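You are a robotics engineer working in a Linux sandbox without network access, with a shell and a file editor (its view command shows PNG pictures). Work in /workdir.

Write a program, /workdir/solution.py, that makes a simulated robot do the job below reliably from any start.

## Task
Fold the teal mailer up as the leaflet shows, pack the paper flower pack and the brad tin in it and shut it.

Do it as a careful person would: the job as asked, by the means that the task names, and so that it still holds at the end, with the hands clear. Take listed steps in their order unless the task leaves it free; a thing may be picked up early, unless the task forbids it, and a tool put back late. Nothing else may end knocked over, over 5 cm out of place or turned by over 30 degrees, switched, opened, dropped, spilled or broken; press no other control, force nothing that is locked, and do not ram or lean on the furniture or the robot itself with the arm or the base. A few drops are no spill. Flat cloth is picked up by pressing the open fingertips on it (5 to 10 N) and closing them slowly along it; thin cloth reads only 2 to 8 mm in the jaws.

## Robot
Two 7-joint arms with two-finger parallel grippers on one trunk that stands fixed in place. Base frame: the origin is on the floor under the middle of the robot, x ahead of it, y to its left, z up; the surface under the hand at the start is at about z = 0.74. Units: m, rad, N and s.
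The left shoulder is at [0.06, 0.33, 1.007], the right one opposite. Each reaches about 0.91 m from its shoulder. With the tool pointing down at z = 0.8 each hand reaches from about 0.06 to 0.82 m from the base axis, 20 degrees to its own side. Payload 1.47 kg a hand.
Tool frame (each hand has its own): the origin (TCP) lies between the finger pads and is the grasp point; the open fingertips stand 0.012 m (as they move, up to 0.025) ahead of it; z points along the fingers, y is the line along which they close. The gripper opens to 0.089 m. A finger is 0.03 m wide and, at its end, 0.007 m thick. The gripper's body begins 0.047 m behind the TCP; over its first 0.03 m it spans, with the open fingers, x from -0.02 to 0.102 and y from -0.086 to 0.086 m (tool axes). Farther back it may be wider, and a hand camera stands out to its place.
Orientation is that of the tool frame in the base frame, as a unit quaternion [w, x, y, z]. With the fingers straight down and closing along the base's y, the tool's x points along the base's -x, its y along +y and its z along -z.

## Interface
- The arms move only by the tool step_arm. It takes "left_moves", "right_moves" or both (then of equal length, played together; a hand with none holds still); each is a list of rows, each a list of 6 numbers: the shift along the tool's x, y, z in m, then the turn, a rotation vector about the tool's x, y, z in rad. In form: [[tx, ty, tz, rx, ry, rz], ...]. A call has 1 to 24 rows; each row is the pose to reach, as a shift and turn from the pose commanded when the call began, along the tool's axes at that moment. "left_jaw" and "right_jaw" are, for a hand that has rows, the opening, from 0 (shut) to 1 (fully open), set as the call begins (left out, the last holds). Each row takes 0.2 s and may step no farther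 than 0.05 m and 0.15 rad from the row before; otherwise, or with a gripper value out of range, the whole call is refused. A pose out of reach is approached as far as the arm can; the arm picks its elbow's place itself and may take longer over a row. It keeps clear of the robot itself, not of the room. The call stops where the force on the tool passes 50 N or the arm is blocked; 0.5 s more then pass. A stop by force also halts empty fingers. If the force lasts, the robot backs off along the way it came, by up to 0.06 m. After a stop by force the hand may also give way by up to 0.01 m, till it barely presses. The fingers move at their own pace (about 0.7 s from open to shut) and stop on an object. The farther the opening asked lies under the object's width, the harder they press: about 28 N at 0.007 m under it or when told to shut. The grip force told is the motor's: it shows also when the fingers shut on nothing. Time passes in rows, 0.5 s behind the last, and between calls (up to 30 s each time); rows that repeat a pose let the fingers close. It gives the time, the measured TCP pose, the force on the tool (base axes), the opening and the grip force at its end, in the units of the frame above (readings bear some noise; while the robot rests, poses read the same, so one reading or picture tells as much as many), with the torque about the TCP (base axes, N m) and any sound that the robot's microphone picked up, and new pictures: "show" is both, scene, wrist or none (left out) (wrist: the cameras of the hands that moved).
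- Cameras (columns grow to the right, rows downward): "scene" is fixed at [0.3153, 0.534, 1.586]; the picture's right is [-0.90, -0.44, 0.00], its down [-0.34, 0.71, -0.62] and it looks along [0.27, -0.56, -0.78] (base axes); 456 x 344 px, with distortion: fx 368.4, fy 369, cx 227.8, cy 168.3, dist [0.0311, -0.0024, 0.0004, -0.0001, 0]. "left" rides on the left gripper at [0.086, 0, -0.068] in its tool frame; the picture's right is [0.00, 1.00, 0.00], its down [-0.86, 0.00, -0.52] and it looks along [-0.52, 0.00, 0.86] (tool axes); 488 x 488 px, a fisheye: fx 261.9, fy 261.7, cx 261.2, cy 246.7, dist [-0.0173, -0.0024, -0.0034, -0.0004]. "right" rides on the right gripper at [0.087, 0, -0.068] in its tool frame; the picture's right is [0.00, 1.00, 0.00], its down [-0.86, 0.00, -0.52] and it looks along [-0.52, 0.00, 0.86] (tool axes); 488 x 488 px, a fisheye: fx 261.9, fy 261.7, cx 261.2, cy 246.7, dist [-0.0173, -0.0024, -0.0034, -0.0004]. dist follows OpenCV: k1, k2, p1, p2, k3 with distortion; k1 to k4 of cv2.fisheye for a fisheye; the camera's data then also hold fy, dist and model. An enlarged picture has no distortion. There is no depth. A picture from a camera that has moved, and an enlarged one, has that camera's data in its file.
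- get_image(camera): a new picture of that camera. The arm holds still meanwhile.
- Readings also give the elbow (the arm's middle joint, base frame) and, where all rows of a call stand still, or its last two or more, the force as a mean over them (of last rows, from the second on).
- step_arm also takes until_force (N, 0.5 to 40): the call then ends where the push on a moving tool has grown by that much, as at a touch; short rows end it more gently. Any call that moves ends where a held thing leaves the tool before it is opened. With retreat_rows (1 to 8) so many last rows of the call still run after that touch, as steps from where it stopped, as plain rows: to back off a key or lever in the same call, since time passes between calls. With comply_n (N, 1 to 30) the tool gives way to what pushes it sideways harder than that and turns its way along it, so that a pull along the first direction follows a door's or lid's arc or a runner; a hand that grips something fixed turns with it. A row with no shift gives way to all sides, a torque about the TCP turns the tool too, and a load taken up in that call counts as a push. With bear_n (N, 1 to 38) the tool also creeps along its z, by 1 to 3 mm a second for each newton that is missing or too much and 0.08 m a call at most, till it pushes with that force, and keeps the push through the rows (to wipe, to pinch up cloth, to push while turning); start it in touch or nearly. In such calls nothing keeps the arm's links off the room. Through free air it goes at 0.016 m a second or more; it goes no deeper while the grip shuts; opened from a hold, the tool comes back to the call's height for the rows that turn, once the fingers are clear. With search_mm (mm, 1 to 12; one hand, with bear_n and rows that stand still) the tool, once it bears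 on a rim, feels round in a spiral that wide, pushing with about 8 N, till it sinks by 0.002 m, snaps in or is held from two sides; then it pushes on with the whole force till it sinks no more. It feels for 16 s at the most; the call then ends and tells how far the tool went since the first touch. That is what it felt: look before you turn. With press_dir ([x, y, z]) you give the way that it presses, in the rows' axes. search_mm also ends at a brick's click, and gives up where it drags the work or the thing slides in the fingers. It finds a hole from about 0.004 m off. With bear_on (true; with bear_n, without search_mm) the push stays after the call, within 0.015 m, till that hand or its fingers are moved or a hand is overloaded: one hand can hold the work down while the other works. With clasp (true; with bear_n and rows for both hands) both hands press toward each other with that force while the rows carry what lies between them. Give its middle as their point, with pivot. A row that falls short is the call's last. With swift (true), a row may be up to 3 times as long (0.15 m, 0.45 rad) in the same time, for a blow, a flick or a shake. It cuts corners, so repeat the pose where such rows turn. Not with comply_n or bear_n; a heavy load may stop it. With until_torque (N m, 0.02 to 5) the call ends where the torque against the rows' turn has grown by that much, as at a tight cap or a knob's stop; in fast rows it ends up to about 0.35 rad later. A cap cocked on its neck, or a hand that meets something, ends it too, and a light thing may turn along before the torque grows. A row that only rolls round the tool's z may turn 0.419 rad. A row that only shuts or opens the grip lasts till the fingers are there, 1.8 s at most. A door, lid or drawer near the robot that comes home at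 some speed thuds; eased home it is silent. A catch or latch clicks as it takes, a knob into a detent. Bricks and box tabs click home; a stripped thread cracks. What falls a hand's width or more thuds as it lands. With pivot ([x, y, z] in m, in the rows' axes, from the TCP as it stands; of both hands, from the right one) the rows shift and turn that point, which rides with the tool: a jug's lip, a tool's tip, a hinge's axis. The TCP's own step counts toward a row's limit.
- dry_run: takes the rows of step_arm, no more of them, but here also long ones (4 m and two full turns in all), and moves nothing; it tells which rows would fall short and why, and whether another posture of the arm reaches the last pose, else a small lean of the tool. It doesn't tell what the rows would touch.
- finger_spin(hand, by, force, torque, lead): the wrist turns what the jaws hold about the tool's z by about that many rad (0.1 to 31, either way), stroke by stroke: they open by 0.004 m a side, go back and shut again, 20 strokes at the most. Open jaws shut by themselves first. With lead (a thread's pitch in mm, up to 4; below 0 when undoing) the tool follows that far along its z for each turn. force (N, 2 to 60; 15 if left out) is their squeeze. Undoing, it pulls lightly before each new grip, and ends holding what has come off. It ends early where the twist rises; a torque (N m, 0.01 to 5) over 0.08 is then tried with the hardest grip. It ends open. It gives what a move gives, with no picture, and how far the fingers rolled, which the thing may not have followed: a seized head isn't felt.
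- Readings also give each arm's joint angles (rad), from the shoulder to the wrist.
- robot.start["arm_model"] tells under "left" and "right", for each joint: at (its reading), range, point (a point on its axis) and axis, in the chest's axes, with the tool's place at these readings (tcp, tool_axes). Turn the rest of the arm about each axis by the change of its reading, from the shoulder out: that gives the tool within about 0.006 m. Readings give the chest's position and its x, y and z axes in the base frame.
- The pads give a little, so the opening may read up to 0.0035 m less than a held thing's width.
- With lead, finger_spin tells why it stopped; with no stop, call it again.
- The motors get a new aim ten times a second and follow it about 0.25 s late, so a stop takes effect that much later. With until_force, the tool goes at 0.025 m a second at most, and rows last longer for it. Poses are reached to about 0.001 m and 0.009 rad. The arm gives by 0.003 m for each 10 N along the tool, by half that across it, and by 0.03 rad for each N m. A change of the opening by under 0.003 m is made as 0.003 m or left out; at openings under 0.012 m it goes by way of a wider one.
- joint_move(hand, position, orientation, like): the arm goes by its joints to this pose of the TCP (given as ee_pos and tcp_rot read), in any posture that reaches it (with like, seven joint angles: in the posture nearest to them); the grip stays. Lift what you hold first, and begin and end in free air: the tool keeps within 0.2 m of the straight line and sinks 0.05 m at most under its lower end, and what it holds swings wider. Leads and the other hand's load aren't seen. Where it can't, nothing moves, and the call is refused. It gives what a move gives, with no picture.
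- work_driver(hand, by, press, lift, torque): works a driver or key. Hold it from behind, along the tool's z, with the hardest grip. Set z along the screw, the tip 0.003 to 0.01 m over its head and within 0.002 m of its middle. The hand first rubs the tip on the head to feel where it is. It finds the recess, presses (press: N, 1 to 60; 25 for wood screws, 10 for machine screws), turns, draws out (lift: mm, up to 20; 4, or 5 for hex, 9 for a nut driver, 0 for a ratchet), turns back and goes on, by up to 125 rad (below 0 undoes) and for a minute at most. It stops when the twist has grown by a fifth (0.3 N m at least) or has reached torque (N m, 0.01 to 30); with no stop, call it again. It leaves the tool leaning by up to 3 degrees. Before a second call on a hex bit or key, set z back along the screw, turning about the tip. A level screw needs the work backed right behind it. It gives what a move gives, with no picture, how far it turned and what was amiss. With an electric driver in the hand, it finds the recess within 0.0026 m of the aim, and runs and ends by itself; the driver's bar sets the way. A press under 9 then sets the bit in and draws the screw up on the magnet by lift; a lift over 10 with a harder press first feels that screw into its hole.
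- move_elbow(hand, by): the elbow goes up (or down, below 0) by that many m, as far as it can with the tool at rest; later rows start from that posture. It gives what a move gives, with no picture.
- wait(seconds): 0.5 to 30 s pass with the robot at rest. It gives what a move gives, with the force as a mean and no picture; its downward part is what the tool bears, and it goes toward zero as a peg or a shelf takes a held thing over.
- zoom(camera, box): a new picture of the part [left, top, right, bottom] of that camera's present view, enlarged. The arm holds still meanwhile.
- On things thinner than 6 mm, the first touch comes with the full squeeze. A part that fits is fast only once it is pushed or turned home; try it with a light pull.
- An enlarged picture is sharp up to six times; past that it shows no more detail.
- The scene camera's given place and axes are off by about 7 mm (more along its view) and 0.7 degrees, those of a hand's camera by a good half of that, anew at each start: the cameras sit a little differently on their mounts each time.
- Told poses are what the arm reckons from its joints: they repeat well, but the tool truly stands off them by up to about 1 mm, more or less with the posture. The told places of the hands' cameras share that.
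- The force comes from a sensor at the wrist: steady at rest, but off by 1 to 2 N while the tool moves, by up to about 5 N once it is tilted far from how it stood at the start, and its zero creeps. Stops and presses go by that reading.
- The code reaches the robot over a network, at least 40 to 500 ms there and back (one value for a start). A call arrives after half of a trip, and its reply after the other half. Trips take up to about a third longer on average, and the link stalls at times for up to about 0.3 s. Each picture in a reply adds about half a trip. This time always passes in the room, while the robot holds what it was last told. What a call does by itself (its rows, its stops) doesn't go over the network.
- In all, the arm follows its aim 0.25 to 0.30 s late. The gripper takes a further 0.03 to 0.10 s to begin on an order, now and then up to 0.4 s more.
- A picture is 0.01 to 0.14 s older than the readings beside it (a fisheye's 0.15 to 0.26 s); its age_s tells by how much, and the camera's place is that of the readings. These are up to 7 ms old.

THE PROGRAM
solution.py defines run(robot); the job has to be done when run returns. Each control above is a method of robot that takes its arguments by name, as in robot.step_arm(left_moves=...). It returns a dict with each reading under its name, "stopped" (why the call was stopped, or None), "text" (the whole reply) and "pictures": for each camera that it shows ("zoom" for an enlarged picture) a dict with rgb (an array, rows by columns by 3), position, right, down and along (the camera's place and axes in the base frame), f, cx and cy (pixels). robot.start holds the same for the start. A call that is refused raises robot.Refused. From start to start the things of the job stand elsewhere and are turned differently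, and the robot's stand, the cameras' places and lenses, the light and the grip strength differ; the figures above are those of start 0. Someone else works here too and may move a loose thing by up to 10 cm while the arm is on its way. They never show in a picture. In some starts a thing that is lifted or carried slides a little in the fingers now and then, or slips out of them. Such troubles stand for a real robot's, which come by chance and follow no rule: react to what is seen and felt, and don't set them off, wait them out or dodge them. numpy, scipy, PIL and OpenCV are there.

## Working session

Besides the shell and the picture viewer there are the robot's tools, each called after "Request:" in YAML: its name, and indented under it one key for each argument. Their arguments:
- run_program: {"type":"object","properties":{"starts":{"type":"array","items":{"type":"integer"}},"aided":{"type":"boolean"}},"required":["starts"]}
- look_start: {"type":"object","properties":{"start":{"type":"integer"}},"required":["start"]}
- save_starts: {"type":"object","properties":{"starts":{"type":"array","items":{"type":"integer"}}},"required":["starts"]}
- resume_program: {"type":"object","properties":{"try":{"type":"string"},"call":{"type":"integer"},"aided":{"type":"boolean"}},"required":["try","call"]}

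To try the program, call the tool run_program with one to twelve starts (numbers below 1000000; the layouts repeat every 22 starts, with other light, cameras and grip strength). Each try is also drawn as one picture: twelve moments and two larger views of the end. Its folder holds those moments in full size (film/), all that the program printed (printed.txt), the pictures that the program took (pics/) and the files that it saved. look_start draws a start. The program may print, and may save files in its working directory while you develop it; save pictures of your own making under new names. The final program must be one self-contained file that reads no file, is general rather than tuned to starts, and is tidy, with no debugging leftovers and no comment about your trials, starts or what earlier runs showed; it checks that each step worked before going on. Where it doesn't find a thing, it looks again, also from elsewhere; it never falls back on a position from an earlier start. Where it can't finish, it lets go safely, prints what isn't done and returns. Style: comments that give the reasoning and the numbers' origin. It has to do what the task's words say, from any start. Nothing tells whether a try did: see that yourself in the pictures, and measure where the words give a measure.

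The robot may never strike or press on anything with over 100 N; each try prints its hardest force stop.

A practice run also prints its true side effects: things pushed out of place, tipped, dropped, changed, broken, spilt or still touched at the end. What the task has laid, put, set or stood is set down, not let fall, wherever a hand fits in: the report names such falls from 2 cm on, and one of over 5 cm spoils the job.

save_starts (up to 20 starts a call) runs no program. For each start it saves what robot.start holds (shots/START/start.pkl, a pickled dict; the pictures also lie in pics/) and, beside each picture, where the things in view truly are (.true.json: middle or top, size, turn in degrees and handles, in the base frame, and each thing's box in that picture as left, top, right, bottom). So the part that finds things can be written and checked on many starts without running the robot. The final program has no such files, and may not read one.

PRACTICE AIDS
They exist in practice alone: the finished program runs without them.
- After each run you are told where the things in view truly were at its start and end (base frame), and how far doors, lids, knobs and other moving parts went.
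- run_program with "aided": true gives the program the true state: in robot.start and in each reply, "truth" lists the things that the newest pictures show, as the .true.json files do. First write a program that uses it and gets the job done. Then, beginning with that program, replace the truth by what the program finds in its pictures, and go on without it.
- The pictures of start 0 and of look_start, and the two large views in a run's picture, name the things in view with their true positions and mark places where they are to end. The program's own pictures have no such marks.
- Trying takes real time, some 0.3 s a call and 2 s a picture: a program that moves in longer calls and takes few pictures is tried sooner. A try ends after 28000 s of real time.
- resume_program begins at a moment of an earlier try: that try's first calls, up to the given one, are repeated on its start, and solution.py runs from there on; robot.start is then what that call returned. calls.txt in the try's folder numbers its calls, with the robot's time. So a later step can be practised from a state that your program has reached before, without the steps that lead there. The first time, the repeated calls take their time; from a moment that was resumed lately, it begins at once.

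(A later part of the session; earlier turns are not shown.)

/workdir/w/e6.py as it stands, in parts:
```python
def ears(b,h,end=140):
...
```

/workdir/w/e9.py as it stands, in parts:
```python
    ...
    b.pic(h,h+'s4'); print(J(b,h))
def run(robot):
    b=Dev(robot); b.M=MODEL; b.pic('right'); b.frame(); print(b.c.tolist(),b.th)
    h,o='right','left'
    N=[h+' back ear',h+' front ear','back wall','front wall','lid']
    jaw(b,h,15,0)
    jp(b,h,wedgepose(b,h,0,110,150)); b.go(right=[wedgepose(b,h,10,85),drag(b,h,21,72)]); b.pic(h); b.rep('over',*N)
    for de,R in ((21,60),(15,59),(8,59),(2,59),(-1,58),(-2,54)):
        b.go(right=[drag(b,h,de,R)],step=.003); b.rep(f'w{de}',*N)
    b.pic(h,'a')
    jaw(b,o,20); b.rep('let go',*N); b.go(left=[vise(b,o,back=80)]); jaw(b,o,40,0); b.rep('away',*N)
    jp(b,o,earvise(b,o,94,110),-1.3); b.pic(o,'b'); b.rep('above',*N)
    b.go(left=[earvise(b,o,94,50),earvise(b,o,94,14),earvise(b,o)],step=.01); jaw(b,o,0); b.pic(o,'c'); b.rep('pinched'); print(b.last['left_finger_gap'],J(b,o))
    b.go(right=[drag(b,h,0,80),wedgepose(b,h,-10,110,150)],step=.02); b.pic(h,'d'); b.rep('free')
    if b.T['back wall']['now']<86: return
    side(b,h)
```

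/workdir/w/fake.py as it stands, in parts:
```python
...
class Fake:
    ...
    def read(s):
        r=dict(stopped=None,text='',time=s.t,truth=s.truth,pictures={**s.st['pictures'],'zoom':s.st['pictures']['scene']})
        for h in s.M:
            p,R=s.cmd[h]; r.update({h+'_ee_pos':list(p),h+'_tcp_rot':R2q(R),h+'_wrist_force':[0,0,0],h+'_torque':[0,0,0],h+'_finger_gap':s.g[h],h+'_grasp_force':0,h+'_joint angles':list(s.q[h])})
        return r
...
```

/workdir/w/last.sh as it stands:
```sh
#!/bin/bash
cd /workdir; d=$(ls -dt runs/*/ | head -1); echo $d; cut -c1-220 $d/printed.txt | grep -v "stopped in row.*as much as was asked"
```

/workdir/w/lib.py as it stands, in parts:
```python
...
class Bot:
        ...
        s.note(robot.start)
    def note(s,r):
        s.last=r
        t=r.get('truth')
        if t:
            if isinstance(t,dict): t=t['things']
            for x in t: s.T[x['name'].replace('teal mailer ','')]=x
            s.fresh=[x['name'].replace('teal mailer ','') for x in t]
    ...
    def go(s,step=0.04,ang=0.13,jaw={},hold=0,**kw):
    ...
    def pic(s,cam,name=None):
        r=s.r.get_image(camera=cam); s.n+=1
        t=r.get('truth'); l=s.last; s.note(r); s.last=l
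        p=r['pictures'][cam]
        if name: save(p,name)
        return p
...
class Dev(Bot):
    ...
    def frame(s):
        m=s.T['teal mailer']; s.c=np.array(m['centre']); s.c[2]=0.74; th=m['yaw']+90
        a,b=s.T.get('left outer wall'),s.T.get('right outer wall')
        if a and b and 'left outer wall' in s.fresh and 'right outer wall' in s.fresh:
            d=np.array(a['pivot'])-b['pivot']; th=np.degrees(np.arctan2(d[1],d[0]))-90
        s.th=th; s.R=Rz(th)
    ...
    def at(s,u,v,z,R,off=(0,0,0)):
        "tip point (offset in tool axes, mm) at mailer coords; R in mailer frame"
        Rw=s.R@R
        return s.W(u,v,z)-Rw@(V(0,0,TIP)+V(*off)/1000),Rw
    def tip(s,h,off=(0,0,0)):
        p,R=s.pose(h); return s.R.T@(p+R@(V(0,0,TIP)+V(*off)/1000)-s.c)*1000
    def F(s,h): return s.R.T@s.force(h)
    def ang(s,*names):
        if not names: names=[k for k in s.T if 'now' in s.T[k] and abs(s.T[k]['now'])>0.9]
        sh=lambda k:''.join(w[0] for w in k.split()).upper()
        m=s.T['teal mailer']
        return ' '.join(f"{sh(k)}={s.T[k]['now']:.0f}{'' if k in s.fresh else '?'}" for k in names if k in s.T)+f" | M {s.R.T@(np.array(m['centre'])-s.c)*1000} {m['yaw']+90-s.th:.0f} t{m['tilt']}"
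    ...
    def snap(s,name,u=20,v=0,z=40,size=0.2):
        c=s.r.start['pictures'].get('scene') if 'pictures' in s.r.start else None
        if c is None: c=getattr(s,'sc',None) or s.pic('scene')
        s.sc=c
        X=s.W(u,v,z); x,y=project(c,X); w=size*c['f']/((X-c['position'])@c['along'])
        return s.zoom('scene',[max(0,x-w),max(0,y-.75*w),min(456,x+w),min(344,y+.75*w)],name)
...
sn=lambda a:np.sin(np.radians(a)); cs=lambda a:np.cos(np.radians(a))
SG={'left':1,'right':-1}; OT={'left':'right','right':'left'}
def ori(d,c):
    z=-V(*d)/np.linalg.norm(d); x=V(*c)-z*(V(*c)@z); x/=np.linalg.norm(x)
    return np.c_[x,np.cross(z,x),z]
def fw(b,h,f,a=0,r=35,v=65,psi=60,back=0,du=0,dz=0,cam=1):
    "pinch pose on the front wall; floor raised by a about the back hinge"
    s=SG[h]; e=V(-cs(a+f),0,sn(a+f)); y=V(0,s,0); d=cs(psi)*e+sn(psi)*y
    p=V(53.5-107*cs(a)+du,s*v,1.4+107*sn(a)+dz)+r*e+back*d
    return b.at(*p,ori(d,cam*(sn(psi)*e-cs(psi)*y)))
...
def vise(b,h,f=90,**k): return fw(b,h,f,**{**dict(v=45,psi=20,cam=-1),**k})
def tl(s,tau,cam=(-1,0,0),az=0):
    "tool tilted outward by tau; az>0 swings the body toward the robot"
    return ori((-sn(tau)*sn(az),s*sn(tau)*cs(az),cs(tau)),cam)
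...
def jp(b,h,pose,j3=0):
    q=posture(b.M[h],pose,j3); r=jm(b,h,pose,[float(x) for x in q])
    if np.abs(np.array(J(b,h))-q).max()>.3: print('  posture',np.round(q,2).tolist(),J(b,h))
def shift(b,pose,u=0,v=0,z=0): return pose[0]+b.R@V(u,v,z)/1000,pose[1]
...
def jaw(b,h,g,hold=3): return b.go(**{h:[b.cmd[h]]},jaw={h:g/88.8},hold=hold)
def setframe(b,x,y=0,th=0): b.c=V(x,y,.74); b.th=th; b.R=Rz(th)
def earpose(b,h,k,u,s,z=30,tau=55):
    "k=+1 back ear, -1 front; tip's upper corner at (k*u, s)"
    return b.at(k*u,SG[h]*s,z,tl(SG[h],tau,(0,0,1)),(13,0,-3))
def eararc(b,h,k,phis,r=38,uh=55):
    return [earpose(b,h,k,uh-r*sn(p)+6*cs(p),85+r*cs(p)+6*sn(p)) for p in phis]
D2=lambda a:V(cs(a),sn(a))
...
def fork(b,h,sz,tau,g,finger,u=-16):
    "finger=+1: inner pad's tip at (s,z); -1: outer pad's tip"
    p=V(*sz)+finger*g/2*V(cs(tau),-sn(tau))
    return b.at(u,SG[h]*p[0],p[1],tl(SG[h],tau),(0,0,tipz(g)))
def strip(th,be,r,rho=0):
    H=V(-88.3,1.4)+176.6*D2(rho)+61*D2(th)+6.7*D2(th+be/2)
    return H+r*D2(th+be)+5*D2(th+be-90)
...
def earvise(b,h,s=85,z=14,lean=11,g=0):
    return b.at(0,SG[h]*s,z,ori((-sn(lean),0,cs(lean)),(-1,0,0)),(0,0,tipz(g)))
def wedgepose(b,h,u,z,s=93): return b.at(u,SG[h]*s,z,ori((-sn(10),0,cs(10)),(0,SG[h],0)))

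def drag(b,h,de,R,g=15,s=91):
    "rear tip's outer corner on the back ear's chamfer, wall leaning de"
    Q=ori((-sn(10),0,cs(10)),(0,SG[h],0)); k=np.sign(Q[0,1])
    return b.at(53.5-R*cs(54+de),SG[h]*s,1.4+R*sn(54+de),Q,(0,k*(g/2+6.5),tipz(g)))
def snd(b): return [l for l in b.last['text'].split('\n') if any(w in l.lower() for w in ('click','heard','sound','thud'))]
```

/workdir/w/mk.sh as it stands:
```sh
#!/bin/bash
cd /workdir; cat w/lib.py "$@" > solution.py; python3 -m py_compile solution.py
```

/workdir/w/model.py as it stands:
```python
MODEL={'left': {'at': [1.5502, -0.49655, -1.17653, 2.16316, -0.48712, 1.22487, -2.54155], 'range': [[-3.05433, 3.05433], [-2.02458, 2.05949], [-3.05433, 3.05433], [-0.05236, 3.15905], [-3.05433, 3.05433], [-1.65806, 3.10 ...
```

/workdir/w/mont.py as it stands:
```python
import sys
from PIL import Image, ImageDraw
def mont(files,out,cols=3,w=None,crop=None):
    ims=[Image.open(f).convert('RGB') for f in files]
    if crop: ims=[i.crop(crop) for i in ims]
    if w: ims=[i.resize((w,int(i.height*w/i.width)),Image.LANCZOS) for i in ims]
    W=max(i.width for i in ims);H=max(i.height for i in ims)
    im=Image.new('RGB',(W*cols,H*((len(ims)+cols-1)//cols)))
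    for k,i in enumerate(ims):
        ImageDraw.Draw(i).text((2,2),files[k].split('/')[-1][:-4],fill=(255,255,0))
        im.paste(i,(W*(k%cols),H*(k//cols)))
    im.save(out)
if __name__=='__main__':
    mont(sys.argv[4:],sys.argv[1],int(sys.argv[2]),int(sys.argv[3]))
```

View /workdir/w/a.png

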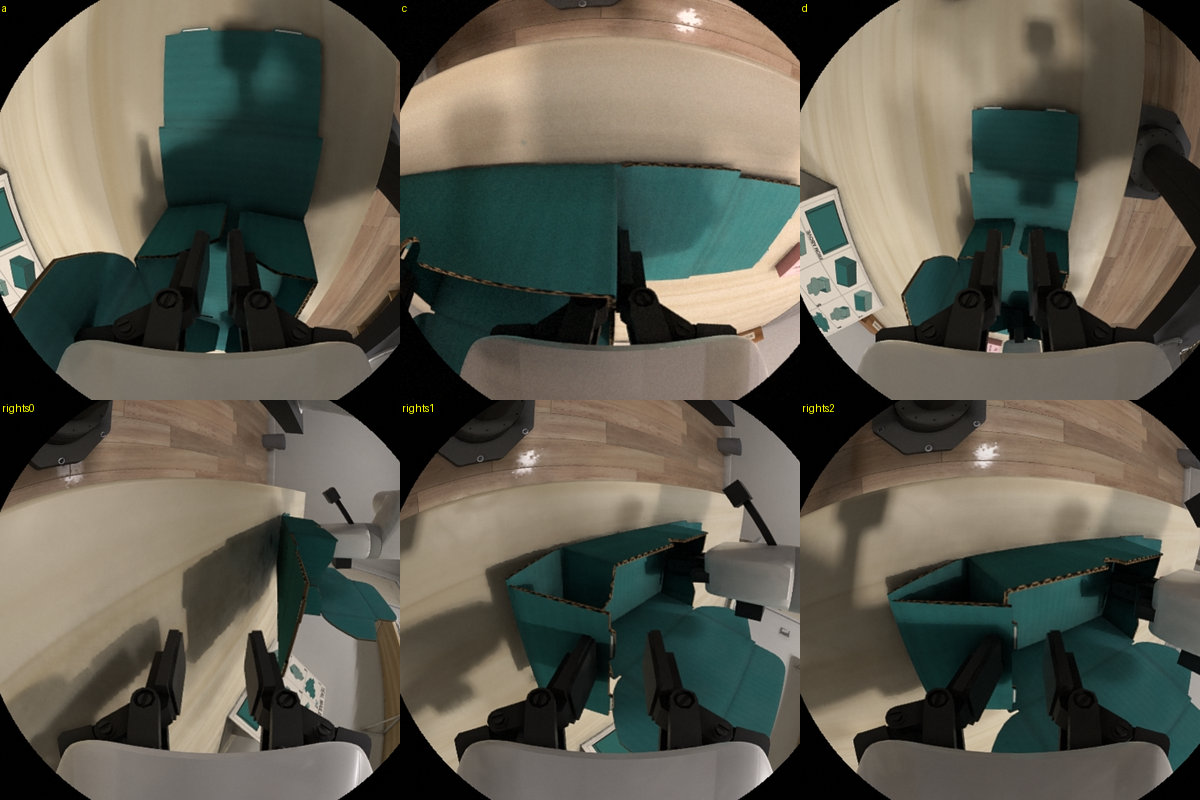

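```bash
cd /workdir
python3 - <<'E'
s=open('/workdir/w/lib.py').read()
s=s.replace('''def earpose(b,h,k,u,s,z=30,tau=55):''','''def earpose(b,h,k,u,s,z=30,tau=55,az=0):''').replace("tl(SG[h],tau,(0,0,1)),(13,0,-3))","tl(SG[h],tau,(0,0,1),az),(13,0,-3))")
s=s.replace('''    return [earpose(b,h,k,uh-r*sn(p)+6*cs(p),85+r*cs(p)+6*sn(p)) for p in phis]''','''    w=lambda p:np.clip((p-100)/80,0,1)
    return [earpose(b,h,k,(55+19*w(p) if k>0 else 53.5)-r*sn(p)+6*cs(p),85+r*cs(p)+6*sn(p),az=(k>0)*25*np.clip((p-70)/70,0,1)) for p in phis]''')
s=s.replace("Q=ori((-sn(10),0,cs(10)),(0,SG[h],0)); k=np.sign(Q[0,1])","Q=ori((-sn(14),0,cs(14)),(0,SG[h],0)); k=np.sign(Q[0,1])").replace("def drag(b,h,de,R,g=15,s=91)","def drag(b,h,de,R,g=15,s=86)")
open('/workdir/w/lib.py','w').write(s)
e=open('/workdir/w/e9.py').read()
side=e[:e.index('def run')]
open('/workdir/w/f_side.py','w').write(side)
open('/workdir/w/f_ears.py','w').write('''def ears(b,h):
    N=[h+' back ear',h+' front ear','back wall','front wall','lid',h+' lid wing']
    def rep(m): print(f'[{b.n}] {m}',b.tip(h),'F',b.F(h),b.ang(*N))
    jp(b,h,earpose(b,h,1,95,190,110))
    b.go(**{h:[earpose(b,h,1,95,170),earpose(b,h,1,95,122)]},jaw={h:0},step=.02); b.pic(h); rep('behind')
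    for p0,p1 in ((-10,90),(90,150),(150,165),(165,180)):
        b.go(**{h:eararc(b,h,1,np.linspace(p0,p1,int((p1-p0)/10)+2))},step=.008); rep(p1)
    b.snap(h+'e1',0,0,40,.15)
    b.go(**{h:eararc(b,h,1,np.linspace(180,70,9))+[earpose(b,h,1,25,170,45)]},step=.015); rep('out')
    b.go(**{h:[earpose(b,h,-1,75,170,45),earpose(b,h,-1,75,122)]},step=.02)
    for p0,p1 in ((-10,150),(150,162),(162,170),(170,177)):
        b.go(**{h:eararc(b,h,-1,np.linspace(p0,p1,int((p1-p0)/10)+2))},step=.008); rep(p1)
        if abs(b.F(h)[0])>7: break
    b.go(**{h:eararc(b,h,-1,np.linspace(p1,70,9))+[earpose(b,h,-1,25,170,60),earpose(b,h,-1,25,190,130)]},step=.015); b.pic(h,h+'e2'); rep('out')
def wedge(b):
    h,o='right','left'
    N=[h+' back ear',h+' front ear','back wall','front wall','lid']
    jaw(b,h,15,0)
    jp(b,h,wedgepose(b,h,0,110,150)); b.go(right=[wedgepose(b,h,10,85),drag(b,h,22,72)]); b.pic(h); b.rep('over',*N)
    b.go(right=[drag(b,h,de,R) for de,R in ((22,60),(15,59),(8,59),(2,59),(-1,58),(-2,55))],step=.003); b.rep('wedged',*N)
    jaw(b,o,20); b.go(left=[vise(b,o,back=80)]); jaw(b,o,40,0)
    jp(b,o,earvise(b,o,90,110),-1.3); b.pic(o,'b'); b.rep('above',*N)
    b.go(left=[earvise(b,o,90,50),earvise(b,o,90,14),earvise(b,o)],step=.01); jaw(b,o,0)
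    b.go(right=[drag(b,h,0,80),wedgepose(b,h,-10,110,150)],step=.02); b.pic(h,'d'); b.rep('free')
''')
open('/workdir/w/e10.py','w').write('''def run(robot):
    b=Dev(robot); b.M=MODEL; b.pic('left'); b.frame(); print(b.c.tolist(),b.th)
    ears(b,'left')
    jaw(b,'left',36,0); jp(b,'left',vise(b,'left',back=90)); b.go(left=[vise(b,'left')],step=.015); jaw(b,'left',0); b.rep('vise')
    jaw(b,'right',30); b.go(right=[fw(b,'right',90,psi=65,back=90)]); jaw(b,'right',0,0)
    ears(b,'right')
    wedge(b)
    if b.T['back wall']['now']<86: return
    side(b,'right')
''')
E
sh w/mk.sh w/model.py w/f_side.py w/f_ears.py w/e10.py
```

```text
(no output)
```

Request:
resume_program:
  try: "018_start13"
  call: 56
  aided: true

```text
start 13: the program ran to its end; ended at 250 s after 81 calls; force stops 0; side effects: mailer left front ear is still touched; mailer left back ear is still touched; mailer right side is still touched; mailer right inner is still touched; picture: runs/023_start13/film.png
truly, at the start (base frame, m): teal mailer middle [0.536, -0.007, 0.741], turned -84.0 degrees; paper flower pack middle [0.558, 0.322, 0.749], turned 82.0 degrees; teal mailer inside top [0.54, -0.007, 0.743], turned -84.0 degrees; brad tin middle [0.56, -0.358, 0.749], turned 81.0 degrees; teal mailer left inner wall middle [0.516, 0.178, 0.741], turned to 0.0 degrees (shut 90.0, open 0.0); teal mailer left wall top middle [0.519, 0.145, 0.741], turned to 0.0 degrees (shut 90.0, open 0.0); teal mailer right inner wall middle [0.556, -0.192, 0.741], turned to 0.0 degrees (shut 90.0, open 0.0); teal mailer right wall top middle [0.552, -0.159, 0.741], turned to 0.0 degrees (shut 90.0, open 0.0); teal mailer left outer wall middle [0.523, 0.111, 0.741], turned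 to -0.0 degrees (shut 90.0, open 0.0); teal mailer right front ear middle [0.465, -0.124, 0.741], turned to -0.0 degrees (shut 90.0, open 0.0); teal mailer left front ear middle [0.442, 0.092, 0.741], turned to -0.0 degrees (shut 90.0, open 0.0); teal mailer right outer wall middle [0.549, -0.125, 0.741], turned to -0.0 degrees (shut 90.0, open 0.0); teal mailer left back ear middle [0.606, 0.11, 0.741], turned to 0.0 degrees (shut 90.0, open 0.0); teal mailer right back ear middle [0.63, -0.106, 0.741], turned to 0.0 degrees (shut 90.0, open 0.0); teal mailer front wall middle [0.453, -0.016, 0.741], turned to 0.0 degrees (shut 90.0, open 0.0); teal mailer left lid wing middle [0.691, 0.11, 0.741], turned to 0.0 degrees (shut 90.0, open 0.0)
truly, at the end (base frame, m): teal mailer middle [0.495, 0.003, 0.742], turned -90.0 degrees; paper flower pack middle [0.558, 0.322, 0.749], turned 82.0 degrees; teal mailer inside top [0.499, 0.003, 0.743], turned -90.0 degrees; brad tin middle [0.56, -0.358, 0.749], turned 81.0 degrees; teal mailer right inner wall middle [0.494, -0.079, 0.775], turned to 110.1 degrees (shut 90.0, open 0.0); teal mailer right wall top middle [0.494, -0.082, 0.804], turned to 70.0 degrees (shut 90.0, open 0.0); teal mailer right front ear middle [0.465, -0.082, 0.77], turned to 89.5 degrees (shut 90.0, open 0.0); teal mailer right outer wall middle [0.494, -0.085, 0.772], turned to 90.0 degrees (shut 90.0, open 0.0); teal mailer left front ear middle [0.465, 0.089, 0.77], turned to 89.4 degrees (shut 90.0, open 0.0); teal mailer left back ear middle [0.527, 0.089, 0.772], turned to 89.4 degrees (shut 90.0, open 0.0); teal mailer left outer wall middle [0.495, 0.122, 0.742], turned to 0.7 degrees (shut 90.0, open 0.0); teal mailer right back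 ear middle [0.527, -0.082, 0.772], turned to 89.5 degrees (shut 90.0, open 0.0); teal mailer left wall top middle [0.495, 0.156, 0.742], turned to 0.2 degrees (shut 90.0, open 0.0); teal mailer front wall middle [0.441, 0.003, 0.772], turned to 90.8 degrees (shut 90.0, open 0.0); teal mailer left lid wing middle [0.557, 0.103, 0.854], turned to 0.1 degrees (shut 90.0, open 0.0); teal mailer right lid wing middle [0.557, -0.096, 0.854], turned to 0.0 degrees (shut 90.0, open 0.0)
truly, parts that move: teal mailer left inner wall turns from 90 (shut) to 0 (open) degrees: 0 at the start, 0 to 0.1 on the way, 0.1 at the end; teal mailer left wall top turns from 90 (shut) to 0 (open) degrees: 0 at the start, 0 to 0.2 on the way, 0.2 at the end; teal mailer right inner wall turns from 90 (shut) to 0 (open) degrees: 0 at the start, 0 to 110.1 on the way, 110.1 at the end; teal mailer right wall top turns from 90 (shut) to 0 (open) degrees: 0 at the start, 0 to 97.5 on the way, 70 at the end; teal mailer left outer wall turns from 90 (shut) to 0 (open) degrees: -0 at the start, -0 to 14.6 on the way, 0.7 at the end; teal mailer right front ear turns from 90 (shut) to 0 (open) degrees: -0 at the start, -1.3 to 172 on the way, 89.5 at the end; teal mailer left front ear turns from 90 (shut) to 0 (open) degrees: -0 at the start, -0 to 172 on the way, 89.4 at the end; teal mailer right outer wall turns from 90 (shut) to 0 (open) degrees: -0 at the start, -0 to 90.6 on the way, 90 at the end
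0 FW=89 L=-0 | M [ 0. -1.  2.] 0 t1
   off right 6.3 ["right joints allow a turn about the tool's z of: [1.745, -5.934]"]
[46] wedged: L[-53.5  45.2  35.6] F[ 1.8 -1.  -1.9] R[  7.6 -84.6  47.9] F[-0.9 -0.1  8.7] RBE=97 RFE=99 BW=84 FW=90 L=-0 | M [ 0. -1.  2.] 0 t0
[51] above: L[ -0.   89.9 110.4] F[0.1 0.2 0.1] R[  7.6 -84.7  46.7] F[0.2 0.4 6.8] RBE=97 RFE=99 BW=86 FW=91 L=-0 | M [ 0. -1.  1.] 0 t0
[55] free: L[ 0.4 84.6 14.3] F[0.  0.4 0.6] R[ -10.2 -150.   110.3] F[ 0.4 -0.1 -0.3] RFE=97 FW=91 RBE=95 BW=86 LFE=90 LBE=90 | M [-1.  0.  2.] 0 t0
[59] rolled [-246.9   44.2] F [-0.1  0.1  0. ] V [-0.7  0.4  2.1] ROW=0 RWT=-0 RIW=-0 RBE=95? RFE=97? BW=86 FW=91 | M [ 0.  4. 24.] 0 t15 []
[60] under [-202.8   42.4] F [ 0.5  0.  -0.4] V [-0.1  0.6  2.5] ROW=1 RWT=0 RIW=0 RBE=95? RFE=97? BW=86 FW=91 | M [ 0.  4. 24.] 0 t15 []
[61] 50 [-174.5   65.9] F [ 0.1 -0.5 -0.8] V [1.1 0.4 2.1] ROW=44 RWT=7 RIW=6 RBE=95? RFE=97 BW=86 FW=91 | M [0. 0. 3.] 0 t1 []
[63] 90 [-108.5   99.2] F [-0.2 -0.6 -0.2] V [0.  0.9 0.1] ROW=83 RWT=6 RIW=6 RBE=95? RFE=97 BW=86 FW=91 | M [0. 1. 2.] 0 t0 []
[64] b45 [-81.   85.4] F [ 0.6 -1.5  1.8] V [-0.3  2.  -0.1] ROW=91 RWT=22 RIW=13 RBE=95 RFE=97 BW=86? FW=91 | M [-1.  1.  2.] 0 t0 []
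[66] b90 [-75.1  61.9] F [0.4 0.2 2.5] V [-0.4  0.1  0.1] ROW=88 RWT=69 RIW=11 RBE=95 RFE=97 BW=86? FW=91 | M [-1.  0.  2.] 0 t0 []
[67] z44 [-73.8  51.9] F [1.4 0.2 1.8] V [-0.4  0.2  1.8] ROW=89 RWT=90 RIW=10 RBE=95 RFE=97 BW=86? FW=91 | M [-1.  0.  2.] 0 t0 []
[68] z34 [-71.9  39.6] F [0.3 0.2 2.8] V [ 0.4 -0.2  0. ] ROW=90 RWT=96 RIW=29 RBE=95 RFE=97 BW=86? FW=91 | M [-1.  0.  2.] 0 t0 []
[69] z24 [-72.   25.9] F [0.3 0.6 2.3] V [-0.8  0.6  2. ] ROW=90 RWT=97 RIW=45 RBE=92 RFE=95 BW=86? FW=91 | M [-1.  0.  1.] 0 t0 []
[72] g28 0.0293 [] [-75.5  23.1] F [0.1 0.4 0.2] V [ 0.5 -0.6  0.2] ROW=89 RWT=98 RIW=56 RBE=90 RFE=90 BW=86 FW=91 | M [0. 0. 2.] 0 t0 []
[74] g20 0.0228 [] [-79.4  22.7] F [ 0.2  2.7 -0.1] V [ 0.3 -2.6  0. ] ROW=89 RWT=96 RIW=66 RBE=90 RFE=89 BW=86 FW=91 | M [ 0. -1.  2.] 0 t0 []
[76] g14 0.0199 [] [-81.4  23.4] F [0.3 2.7 0.6] V [ 0.4 -3.1 -0.1] ROW=89 RWT=86 RIW=80 RBE=89 RFE=89 BW=86? FW=91 | M [ 0. -2.  2.] 0 t0 []
[78] g9 0.0151 [] [-83.8  23.9] F [0.3 3.2 1.1] V [ 0.6 -3.1  0. ] ROW=89 RWT=74 RIW=98 RBE=89 RFE=90 BW=86? FW=91 | M [ 0. -2.  2.] 0 t0 []
[80] g0 0.0092 [] [-85.4  24.2] F [1.  0.9 2.6] V [-0.5 -0.8  2.5] ROW=90 RWT=70 RIW=110 RBE=90 RFE=90 BW=86? FW=91 | M [ 0. -1.  2.] 0 t0 []
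[1.67, 0.86, -1.25, 2.1, 1.02, 1.0, 3.0]
```

```bash
cd /workdir; sh w/last.sh | grep -v "off right\|off left" | head -36 | cut -c1-170
```

```text
runs/023_start13/
[0.495, 0.004, 0.74] 0.0
[4] behind [ 95.2 127.6  17.4] F [ 0.3  0.1 -0.2] LBE=0 LFE=0? BW=67 FW=89 L=0? LLW=0 | M [0. 0. 2.] 0 t0
[5] 90 [16.5 96.1 18.2] F [ 1.   0.9 -0.1] LBE=88 LFE=0 BW=67? FW=89 L=0? LLW=0 | M [-1.  0.  2.] 1 t0
[6] 150 [40.1 59.2 18.2] F [0.1 0.7 0. ] LBE=150 LFE=0 BW=64 FW=89 L=0? LLW=0 | M [ 1. -1.  2.] 0 t1
[7] 165 [51.3 54.4 17.6] F [-1.6 -0.1 -0.1] LBE=165 LFE=0 BW=60 FW=89 L=0? LLW=0 | M [ 2. -2.  2.] -1 t1
[8] 180 [63.5 49.9 18.2] F [-4.5 -1.   1.2] LBE=172 LFE=0 BW=58 FW=88 L=0 LLW=0 | M [ 7. -4.  2.] -3 t1
[11] out [ 25.4 175.7  33.2] F [ 0.6 -0.1 -0.2] LBE=94 LFE=0 BW=58? FW=89 L=0? LLW=0 | M [ 0. -1.  2.] 0 t1
[13] 150 [-29.2  60.6  17.8] F [ 1.2  1.5 -0.1] LBE=94 LFE=151 BW=60 FW=89 L=0? LLW=0? | M [ 0. -1.  2.] 0 t1
[14] 162 [-36.2  56.   17.9] F [ 1.7  1.  -0.3] LBE=94 LFE=171 BW=60 FW=89 L=0? LLW=0? | M [-1. -1.  2.] 0 t1
[15] 170 [-39.4  55.2  18.1] F [ 3.   1.7 -0.5] LBE=94 LFE=172 BW=60 FW=89 L=0? LLW=0? | M [-3.  0.  2.] 1 t1
[16] 177 [-42.8  55.   17.5] F [ 4.   3.2 -0.6] LBE=94 LFE=172 BW=61 FW=90 L=0? LLW=0? | M [-5.  0.  2.] 2 t0
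[18] out [-25.1 195.7 117.7] F [ 0.5 -0.2 -0.2] LBE=94? LFE=96 BW=62 FW=89 L=0? LLW=0? | M [ 0. -1.  2.] 0 t1
[22] vise: L[-53.6  45.   36.2] F[ 0.7 -0.3 -0.2] R[-53.1 -69.1  37.3] F[-0.2  0.8  1.2] FW=89 BW=62 LFE=96 LBE=94 | M [ 0. -1.  2.] 0 t1
[28] behind [  95.4 -127.3   17.7] F [0.3 0.  0. ] RBE=0 RFE=-0? BW=62 FW=89 L=0? RLW=0 | M [ 0. -1.  2.] 0 t1
[29] 90 [ 16.5 -96.   17.6] F [ 0.7 -0.7 -0.2] RBE=90 RFE=-0 BW=86 FW=89 L=0? RLW=0 | M [0. 0. 2.] 0 t1
[30] 150 [ 40.7 -59.8  17.6] F [-0.4 -0.6  0. ] RBE=151 RFE=-0 BW=64 FW=88 L=0? RLW=0 | M [1. 0. 2.] 0 t1
[31] 165 [ 51.8 -54.2  17.6] F [-1.3 -0.1 -0.2] RBE=169 RFE=-0 BW=61 FW=88 L=-0 RLW=0 | M [1. 0. 2.] 0 t1
[32] 180 [ 62.8 -50.2  17.9] F [-6.3  0.   1.5] RBE=172 RFE=-0 BW=56 FW=86 L=-0 RLW=0 | M [7. 2. 3.] 2 t2
[34] out [  25.3 -175.6   33.1] F [ 0.3  0.2 -0.3] RBE=95 RFE=-0 BW=58 FW=89 L=-0? RLW=0 | M [ 0. -1.  2.] 0 t1
[36] 150 [-29.5 -60.2  17.8] F [ 1.3 -1.   0. ] RBE=95 RFE=156 BW=59 FW=89 L=-0? RLW=0? | M [0. 0. 2.] 0 t1
[37] 162 [-35.7 -56.   17.6] F [ 1.6 -0.7 -0.3] RBE=95 RFE=172 BW=59 FW=89 L=-0? RLW=0? | M [ 0. -1.  2.] 0 t1
[38] 170 [-38.  -55.6  17.8] F [ 4.1 -1.7 -1.2] RBE=95 RFE=172 BW=59 FW=89 L=-0? RLW=0? | M [-3. -1.  2.] -1 t1
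[39] 177 [-41.3 -55.8  17.4] F [ 5.7 -3.1 -2.3] RBE=95 RFE=172 BW=59 FW=89 L=-0? RLW=0? | M [-5. -2.  2.] -2 t1
[41] out [ -24.6 -195.5  117.6] F [ 0.1  0.  -0.1] RBE=95 RFE=97 BW=60 FW=89 L=-0? RLW=0? | M [ 0. -1.  2.] 0 t1
[45] over: L[-53.8  45.1  36.7] F[-0.1 -0.4  1.2] R[ 23.2 -85.9  69.1] F[ 0.7 -0.2  0.2] RBE=95 RFE=97 BW=60 FW=89 L=-0 | M [ 0. -1.  2.] 0 t1
[46] wedged: L[-53.5  45.2  35.6] F[ 1.8 -1.  -1.9] R[  7.6 -84.6  47.9] F[-0.9 -0.1  8.7] RBE=97 RFE=99 BW=84 FW=90 L=-0 | M [ 0. -1.  2.] 0 t0
[51] above: L[ -0.   89.9 110.4] F[0.1 0.2 0.1] R[  7.6 -84.7  46.7] F[0.2 0.4 6.8] RBE=97 RFE=99 BW=86 FW=91 L=-0 | M [ 0. -1.  1.] 0 t0
[55] free: L[ 0.4 84.6 14.3] F[0.  0.4 0.6] R[ -10.2 -150.   110.3] F[ 0.4 -0.1 -0.3] RFE=97 FW=91 RBE=95 BW=86 LFE=90 LBE=90 | M [-1.  0.  2.] 0 t0
[59] rolled [-246.9   44.2] F [-0.1  0.1  0. ] V [-0.7  0.4  2.1] ROW=0 RWT=-0 RIW=-0 RBE=95? RFE=97? BW=86 FW=91 | M [ 0.  4. 24.] 0 t15 []
[60] under [-202.8   42.4] F [ 0.5  0.  -0.4] V [-0.1  0.6  2.5] ROW=1 RWT=0 RIW=0 RBE=95? RFE=97? BW=86 FW=91 | M [ 0.  4. 24.] 0 t15 []
[61] 50 [-174.5   65.9] F [ 0.1 -0.5 -0.8] V [1.1 0.4 2.1] ROW=44 RWT=7 RIW=6 RBE=95? RFE=97 BW=86 FW=91 | M [0. 0. 3.] 0 t1 []
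[63] 90 [-108.5   99.2] F [-0.2 -0.6 -0.2] V [0.  0.9 0.1] ROW=83 RWT=6 RIW=6 RBE=95? RFE=97 BW=86 FW=91 | M [0. 1. 2.] 0 t0 []
[64] b45 [-81.   85.4] F [ 0.6 -1.5  1.8] V [-0.3  2.  -0.1] ROW=91 RWT=22 RIW=13 RBE=95 RFE=97 BW=86? FW=91 | M [-1.  1.  2.] 0 t0 []
[66] b90 [-75.1  61.9] F [0.4 0.2 2.5] V [-0.4  0.1  0.1] ROW=88 RWT=69 RIW=11 RBE=95 RFE=97 BW=86? FW=91 | M [-1.  0.  2.] 0 t0 []
[67] z44 [-73.8  51.9] F [1.4 0.2 1.8] V [-0.4  0.2  1.8] ROW=89 RWT=90 RIW=10 RBE=95 RFE=97 BW=86? FW=91 | M [-1.  0.  2.] 0 t0 []
```

```bash
cd /workdir
tail -2 runs/023_start13/calls.txt
cat > w/e11.py <<'E'
def run(robot):
    b=Dev(robot); b.M=MODEL; b.pic('right'); b.frame(); setframe(b,.495,.003)
    h,o='right','left'
    N=[h+' outer wall',h+' wall top',h+' inner wall','back wall','front wall']
    def rep(m): print(f'[{b.n}] {m}',b.tip(h),'F',b.F(h),'V',b.F(o),b.ang(*N),snd(b),b.last[h+'_finger_gap'])
    rep('start'); p=b.cmd[h]
    for dz in (3,6,9,12):
        b.go(right=[shift(b,p,z=-dz)],step=.002); rep(dz)
    print(b.last['text'][-600:]); print([k for k in b.last if not k.startswith(('left','right'))])
    b.go(right=[shift(b,p,z=-4)],step=.002); rep('back')
    jaw(b,h,24); rep('open'); b.go(right=[shift(b,p,z=90)],step=.01); b.pic(h,'a'); rep('up')
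    b.go(right=[b.at(-20,-20,70,tl(-1,0,(-1,0,0)))]); b.pic(h,'b'); rep('up')
E
sh w/mk.sh w/model.py w/e11.py
```

```text
136 249.2 s step_arm
137 249.3 s get_image
```

Request:
resume_program:
  try: "023_start13"
  call: 137
  aided: true

```text
start 13: the program ran to its end; ended at 263 s after 11 calls; force stops 0; side effects: mailer left front ear is still touched; mailer left back ear is still touched; picture: runs/024_start13/film.png
truly, at the start (base frame, m): teal mailer middle [0.536, -0.007, 0.741], turned -84.0 degrees; paper flower pack middle [0.558, 0.322, 0.749], turned 82.0 degrees; teal mailer inside top [0.54, -0.007, 0.743], turned -84.0 degrees; brad tin middle [0.56, -0.358, 0.749], turned 81.0 degrees; teal mailer left inner wall middle [0.516, 0.178, 0.741], turned to 0.0 degrees (shut 90.0, open 0.0); teal mailer left wall top middle [0.519, 0.145, 0.741], turned to 0.0 degrees (shut 90.0, open 0.0); teal mailer right inner wall middle [0.556, -0.192, 0.741], turned to 0.0 degrees (shut 90.0, open 0.0); teal mailer right wall top middle [0.552, -0.159, 0.741], turned to 0.0 degrees (shut 90.0, open 0.0); teal mailer left outer wall middle [0.523, 0.111, 0.741], turned to -0.0 degrees (shut 90.0, open 0.0); teal mailer right front ear middle [0.465, -0.124, 0.741], turned to -0.0 degrees (shut 90.0, open 0.0); teal mailer left front ear middle [0.442, 0.092, 0.741], turned to -0.0 degrees (shut 90.0, open 0.0); teal mailer right outer wall middle [0.549, -0.125, 0.741], turned to -0.0 degrees (shut 90.0, open 0.0); teal mailer left back ear middle [0.606, 0.11, 0.741], turned to 0.0 degrees (shut 90.0, open 0.0); teal mailer right back ear middle [0.63, -0.106, 0.741], turned to 0.0 degrees (shut 90.0, open 0.0); teal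 mailer front wall middle [0.453, -0.016, 0.741], turned to 0.0 degrees (shut 90.0, open 0.0); teal mailer left lid wing middle [0.691, 0.11, 0.741], turned to 0.0 degrees (shut 90.0, open 0.0)
truly, at the end (base frame, m): teal mailer middle [0.495, 0.006, 0.742], turned -90.0 degrees; paper flower pack middle [0.558, 0.322, 0.749], turned 82.0 degrees; teal mailer inside top [0.499, 0.006, 0.744], turned -90.0 degrees; brad tin middle [0.56, -0.358, 0.749], turned 81.0 degrees; teal mailer left front ear middle [0.466, 0.091, 0.77], turned to 89.5 degrees (shut 90.0, open 0.0); teal mailer left back ear middle [0.527, 0.092, 0.772], turned to 89.5 degrees (shut 90.0, open 0.0); teal mailer left outer wall middle [0.495, 0.125, 0.742], turned to 0.7 degrees (shut 90.0, open 0.0); teal mailer right wall top middle [0.496, -0.079, 0.805], turned to 77.2 degrees (shut 90.0, open 0.0); teal mailer front wall middle [0.442, 0.006, 0.772], turned to 90.9 degrees (shut 90.0, open 0.0); teal mailer left wall top middle [0.495, 0.159, 0.742], turned to 0.2 degrees (shut 90.0, open 0.0); teal mailer right inner wall middle [0.496, -0.075, 0.775], turned to 101.9 degrees (shut 90.0, open 0.0); teal mailer lid middle [0.557, 0.007, 0.855], turned to -0.2 degrees (shut 90.0, open 0.0); teal mailer right outer wall middle [0.496, -0.082, 0.774], turned to 89.7 degrees (shut 90.0, open 0.0); teal mailer right back ear middle [0.528, -0.079, 0.774], turned to 89.5 degrees (shut 90.0, open 0.0); teal mailer back wall middle [0.551, 0.006, 0.773], turned to 85.9 degrees (shut 90.0, open 0.0); teal mailer left lid wing middle [0.557, 0.107, 0.854], turned to 0.1 degrees (shut 90.0, open 0.0)
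truly, parts that move: teal mailer left inner wall turns from 90 (shut) to 0 (open) degrees: 0 at the start, 0 to 0.1 on the way, 0.1 at the end; teal mailer left wall top turns from 90 (shut) to 0 (open) degrees: 0 at the start, 0 to 0.2 on the way, 0.2 at the end; teal mailer right inner wall turns from 90 (shut) to 0 (open) degrees: 0 at the start, 0 to 110.1 on the way, 101.9 at the end; teal mailer right wall top turns from 90 (shut) to 0 (open) degrees: 0 at the start, 0 to 77.2 on the way, 77.2 at the end; teal mailer left outer wall turns from 90 (shut) to 0 (open) degrees: -0 at the start, -0 to 14.6 on the way, 0.7 at the end; teal mailer right front ear turns from 90 (shut) to 0 (open) degrees: -0 at the start, -1.3 to 172 on the way, 89.5 at the end; teal mailer left front ear turns from 90 (shut) to 0 (open) degrees: -0 at the start, -0 to 172 on the way, 89.5 at the end; teal mailer right outer wall turns from 90 (shut) to 0 (open) degrees: -0 at the start, -0 to 90.6 on the way, 89.7 at the end
[1] start [-15.8 -84.5  23.9] F [0.1 0.8 4.4] V [-1.2 -0.4  3.1] ROW=90 RWT=70 RIW=110 BW=86 FW=91 | M [-1.  0.  2.] 0 t0 [] 0.0092
[2] 3 [-15.6 -84.3  23.9] F [-1.3  0.   8.4] V [ 0.5 -1.1  2.2] ROW=90 RWT=70 RIW=110 BW=86 FW=91 | M [0. 1. 1.] 0 t0 [] 0.0092
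   off right 6.0 ["right joints allow a turn about the tool's z of: [0.175, -6.283]"]
[3] 6 [-15.3 -84.3  23.9] F [-6.4 -1.3 17.4] V [ 0.6 -0.6  2.7] ROW=90 RWT=70 RIW=110 BW=86 FW=91 | M [0. 1. 1.] 0 t0 [] 0.0092
   off right 9.2 ["right joints allow a turn about the tool's z of: [0.175, -6.283]"]
[4] 9 [-15.2 -84.1  24.1] F [-5.9 -1.1 21.8] V [ 1.3 -0.8  2. ] ROW=90 RWT=70 RIW=110 BW=86 FW=91 | M [0. 1. 1.] 0 t0 [] 0.0092
   off right 12.0 ["right joints allow a turn about the tool's z of: [0.175, -6.283]"]
[5] 12 [-15.1 -83.9  23.9] F [-7.7 -1.7 26.8] V [ 3.2 -1.2  0.8] ROW=90 RWT=71 RIW=109 BW=86 FW=91 | M [0. 1. 1.] 0 t0 [] 0.0092
: 24.8
left_joint angles: [0.733, 0.323, -0.201, 2.311, -0.113, 0.347, -2.487]
left_elbow: [0.1718, 0.2429, 1.2689]
right_ee_pos: [0.4798, -0.081, 0.7889]
right_tcp_rot: [0.002, -0.003, 1.0, 0.001]
right_wrist_force: [-7.7, -1.7, 26.8]
right_torque: [-0.08, 0.09, 0.05]
right_finger_gap: 0.0092
right_grasp_force: 27.3
right_joint angles: [1.665, 0.862, -1.241, 2.093, 1.021, 1.0, 2.997]
right_elbow: [0.0869, -0.0931, 1.1848]
right joints allow a turn about the tool's z of: [0.175, -6.283]
chest position: [-0.0007, 0.0, 1.007]
chest axes: [[1.0, 0.0, 0.0007], [0.0, 1.0, 0.0], [-0.0007, 0.0, 1.0]]
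['stopped', 'text', 'time', 'chest position', 'chest axes', 'truth', 'pictures']
[6] back [-15.1 -84.   23.8] F [-0.7  0.2 10.7] V [ 2.3 -1.1  0.8] ROW=90 RWT=72 RIW=108 BW=86 FW=91 | M [0. 1. 1.] 0 t0 [] 0.0092
[7] open [-15.5 -83.9  23.8] F [0.5 0.  0.3] V [ 0.8 -0.6  1.4] ROW=90 RWT=76 RIW=103 BW=86 FW=91 | M [0. 1. 2.] 0 t0 [] 0.0244
[9] up [-15.8 -84.3 112.7] F [ 0.5 -0.2  0.1] V [ 0.8 -0.4  2.2] ROW=90 RWT=77 RIW=102 BW=86 FW=91 | M [0. 1. 2.] 0 t0 [] 0.0244
[11] up [-18.8 -21.4  69.4] F [ 0.7 -5.   3.3] V [0.4 2.8 2.2] ROW=90 RWT=77 RIW=102 BW=86 FW=91 | M [0. 3. 2.] 0 t1 [] 0.0236
```

```bash
cd /workdir; python3 w/mont.py w/a.png 2 600 runs/024_start13/{a,b}.png; cat runs/024_start13/calls.txt | tail -12 | cut -c1-200; python3 - <<'E'
import json,glob
f=sorted(glob.glob('/workdir/shots/13/pics/*true.json'))[0]
d=json.load(open(f)); d=d['things'] if isinstance(d,dict) else d
for x in d[:3]+[x for x in d if 'now' in x][:2]: print(x)
E
```

```text
137 249.3 s get_image
138 249.6 s get_image
139 250.8 s step_arm
140 251.9 s step_arm
141 252.9 s step_arm
142 254.0 s step_arm
143 255.5 s step_arm
144 258.0 s step_arm
145 260.7 s step_arm
146 260.9 s get_image
147 262.2 s step_arm
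148 262.4 s get_image
{'name': 'teal mailer', 'centre': [0.536, -0.007, 0.741], 'size': [0.176, 0.107, 0.003], 'yaw': -84.0, 'tilt': 0, 'foot_top_z': [0.74, 0.743], 'box': [46, 181, 154, 264]}
{'name': 'paper flower pack', 'centre': [0.558, 0.322, 0.749], 'size': [0.075, 0.046, 0.018], 'yaw': 82.0, 'tilt': 0, 'foot_top_z': [0.74, 0.758], 'box': [286, 222, 349, 264]}
{'name': 'teal mailer inside', 'top': [0.54, -0.007, 0.743], 'size': [0.132, 0.08], 'yaw': -84.0}
{'name': 'teal mailer left inner wall', 'centre': [0.516, 0.178, 0.741], 'handles': [[0.513, 0.2, 0.741]], 'moves': 'turns', 'axis': [0.99, 0.11, 0.0], 'pivot': [0.519, 0.148, 0.741], 'now': 0.0, 'shut_open': [90.0, 0.0], 'box': [176, 172, 237, 248]}
{'name': 'teal mailer left wall top', 'centre': [0.519, 0.145, 0.741], 'moves': 'turns', 'axis': [0.99, 0.11, 0.0], 'pivot': [0.52, 0.141, 0.741], 'now': 0.0, 'shut_open': [90.0, 0.0], 'box': [171, 176, 196, 248]}
```

View /workdir/w/a.png

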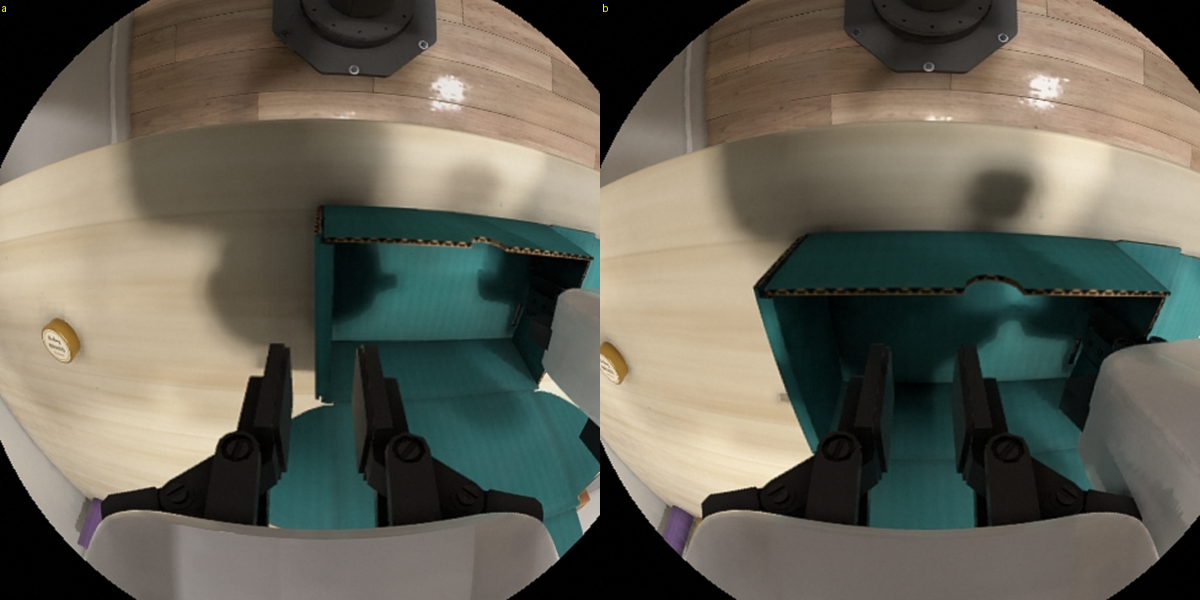

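```bash
cd /workdir; python3 - <<'E'
s=open('/workdir/w/lib.py').read()
s=s.replace("""    def note(s,r):
        s.last=r
""","""    def note(s,r):
        s.last=r
        x=[l for l in r.get('text','').split('\\n') if not l.startswith(('left','right','chest','time','stopped'))and l.strip()]
        if x and s.n: print('   TEXT',s.n,[l[:150] for l in x[:2]])
""")
s=s.replace("Q=ori((-sn(14),0,cs(14)),(0,SG[h],0))","Q=ori((-sn(17),0,cs(17)),(0,SG[h],0))")
open('/workdir/w/lib.py','w').write(s)
s=open('/workdir/w/f_ears.py').read()
s=s.replace("drag(b,h,22,72)","drag(b,h,36,72)").replace("((22,60),(15,59),(8,59),(2,59),(-1,58),(-2,55))","((36,60),(29,59),(22,59),(15,59),(8,59),(2,59),(-1,58),(-2,55))")
s=s.replace("(150,165),(165,180)","(150,170)").replace("np.linspace(180,70,9)","np.linspace(170,70,9)").replace("((-10,150),(150,162),(162,170),(170,177))","((-10,150),(150,165))")
open('/workdir/w/f_ears.py','w').write(s)
E
cat > w/e12.py <<'E'
def run(robot):
    b=Dev(robot); b.M=MODEL; b.pic('right'); b.frame(); print(b.c.tolist(),b.th)
    wedge(b); b.frame()
    if b.T['back wall']['now']<88: return
    side(b,'right')
    h,o='right','left'
    N=[h+' outer wall',h+' wall top',h+' inner wall','back wall','front wall']
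    def rep(m): print(f'[{b.n}] {m}',b.tip(h),'F',b.F(h),b.ang(*N),b.last[h+'_finger_gap'])
    p=b.cmd[h]; jaw(b,h,24); rep('open'); b.go(right=[shift(b,p,z=55)],step=.01); jaw(b,h,0); rep('up')
    for z in (66,63,60,57,54,50):
        b.go(right=[fork(b,h,(81,z),0,0,0)],step=.003); rep(z)
    b.go(right=[fork(b,h,(85,80),0,0,0)],step=.01); b.pic(h,'a'); rep('up')
E
sh w/mk.sh w/model.py w/f_side.py w/f_ears.py w/e12.py; sed -n 95,99p runs/023_start13/calls.txt
```

```text
95 176.3 s step_arm
96 180.8 s step_arm
97 180.9 s get_image
98 182.2 s step_arm
99 188.2 s joint_move
```

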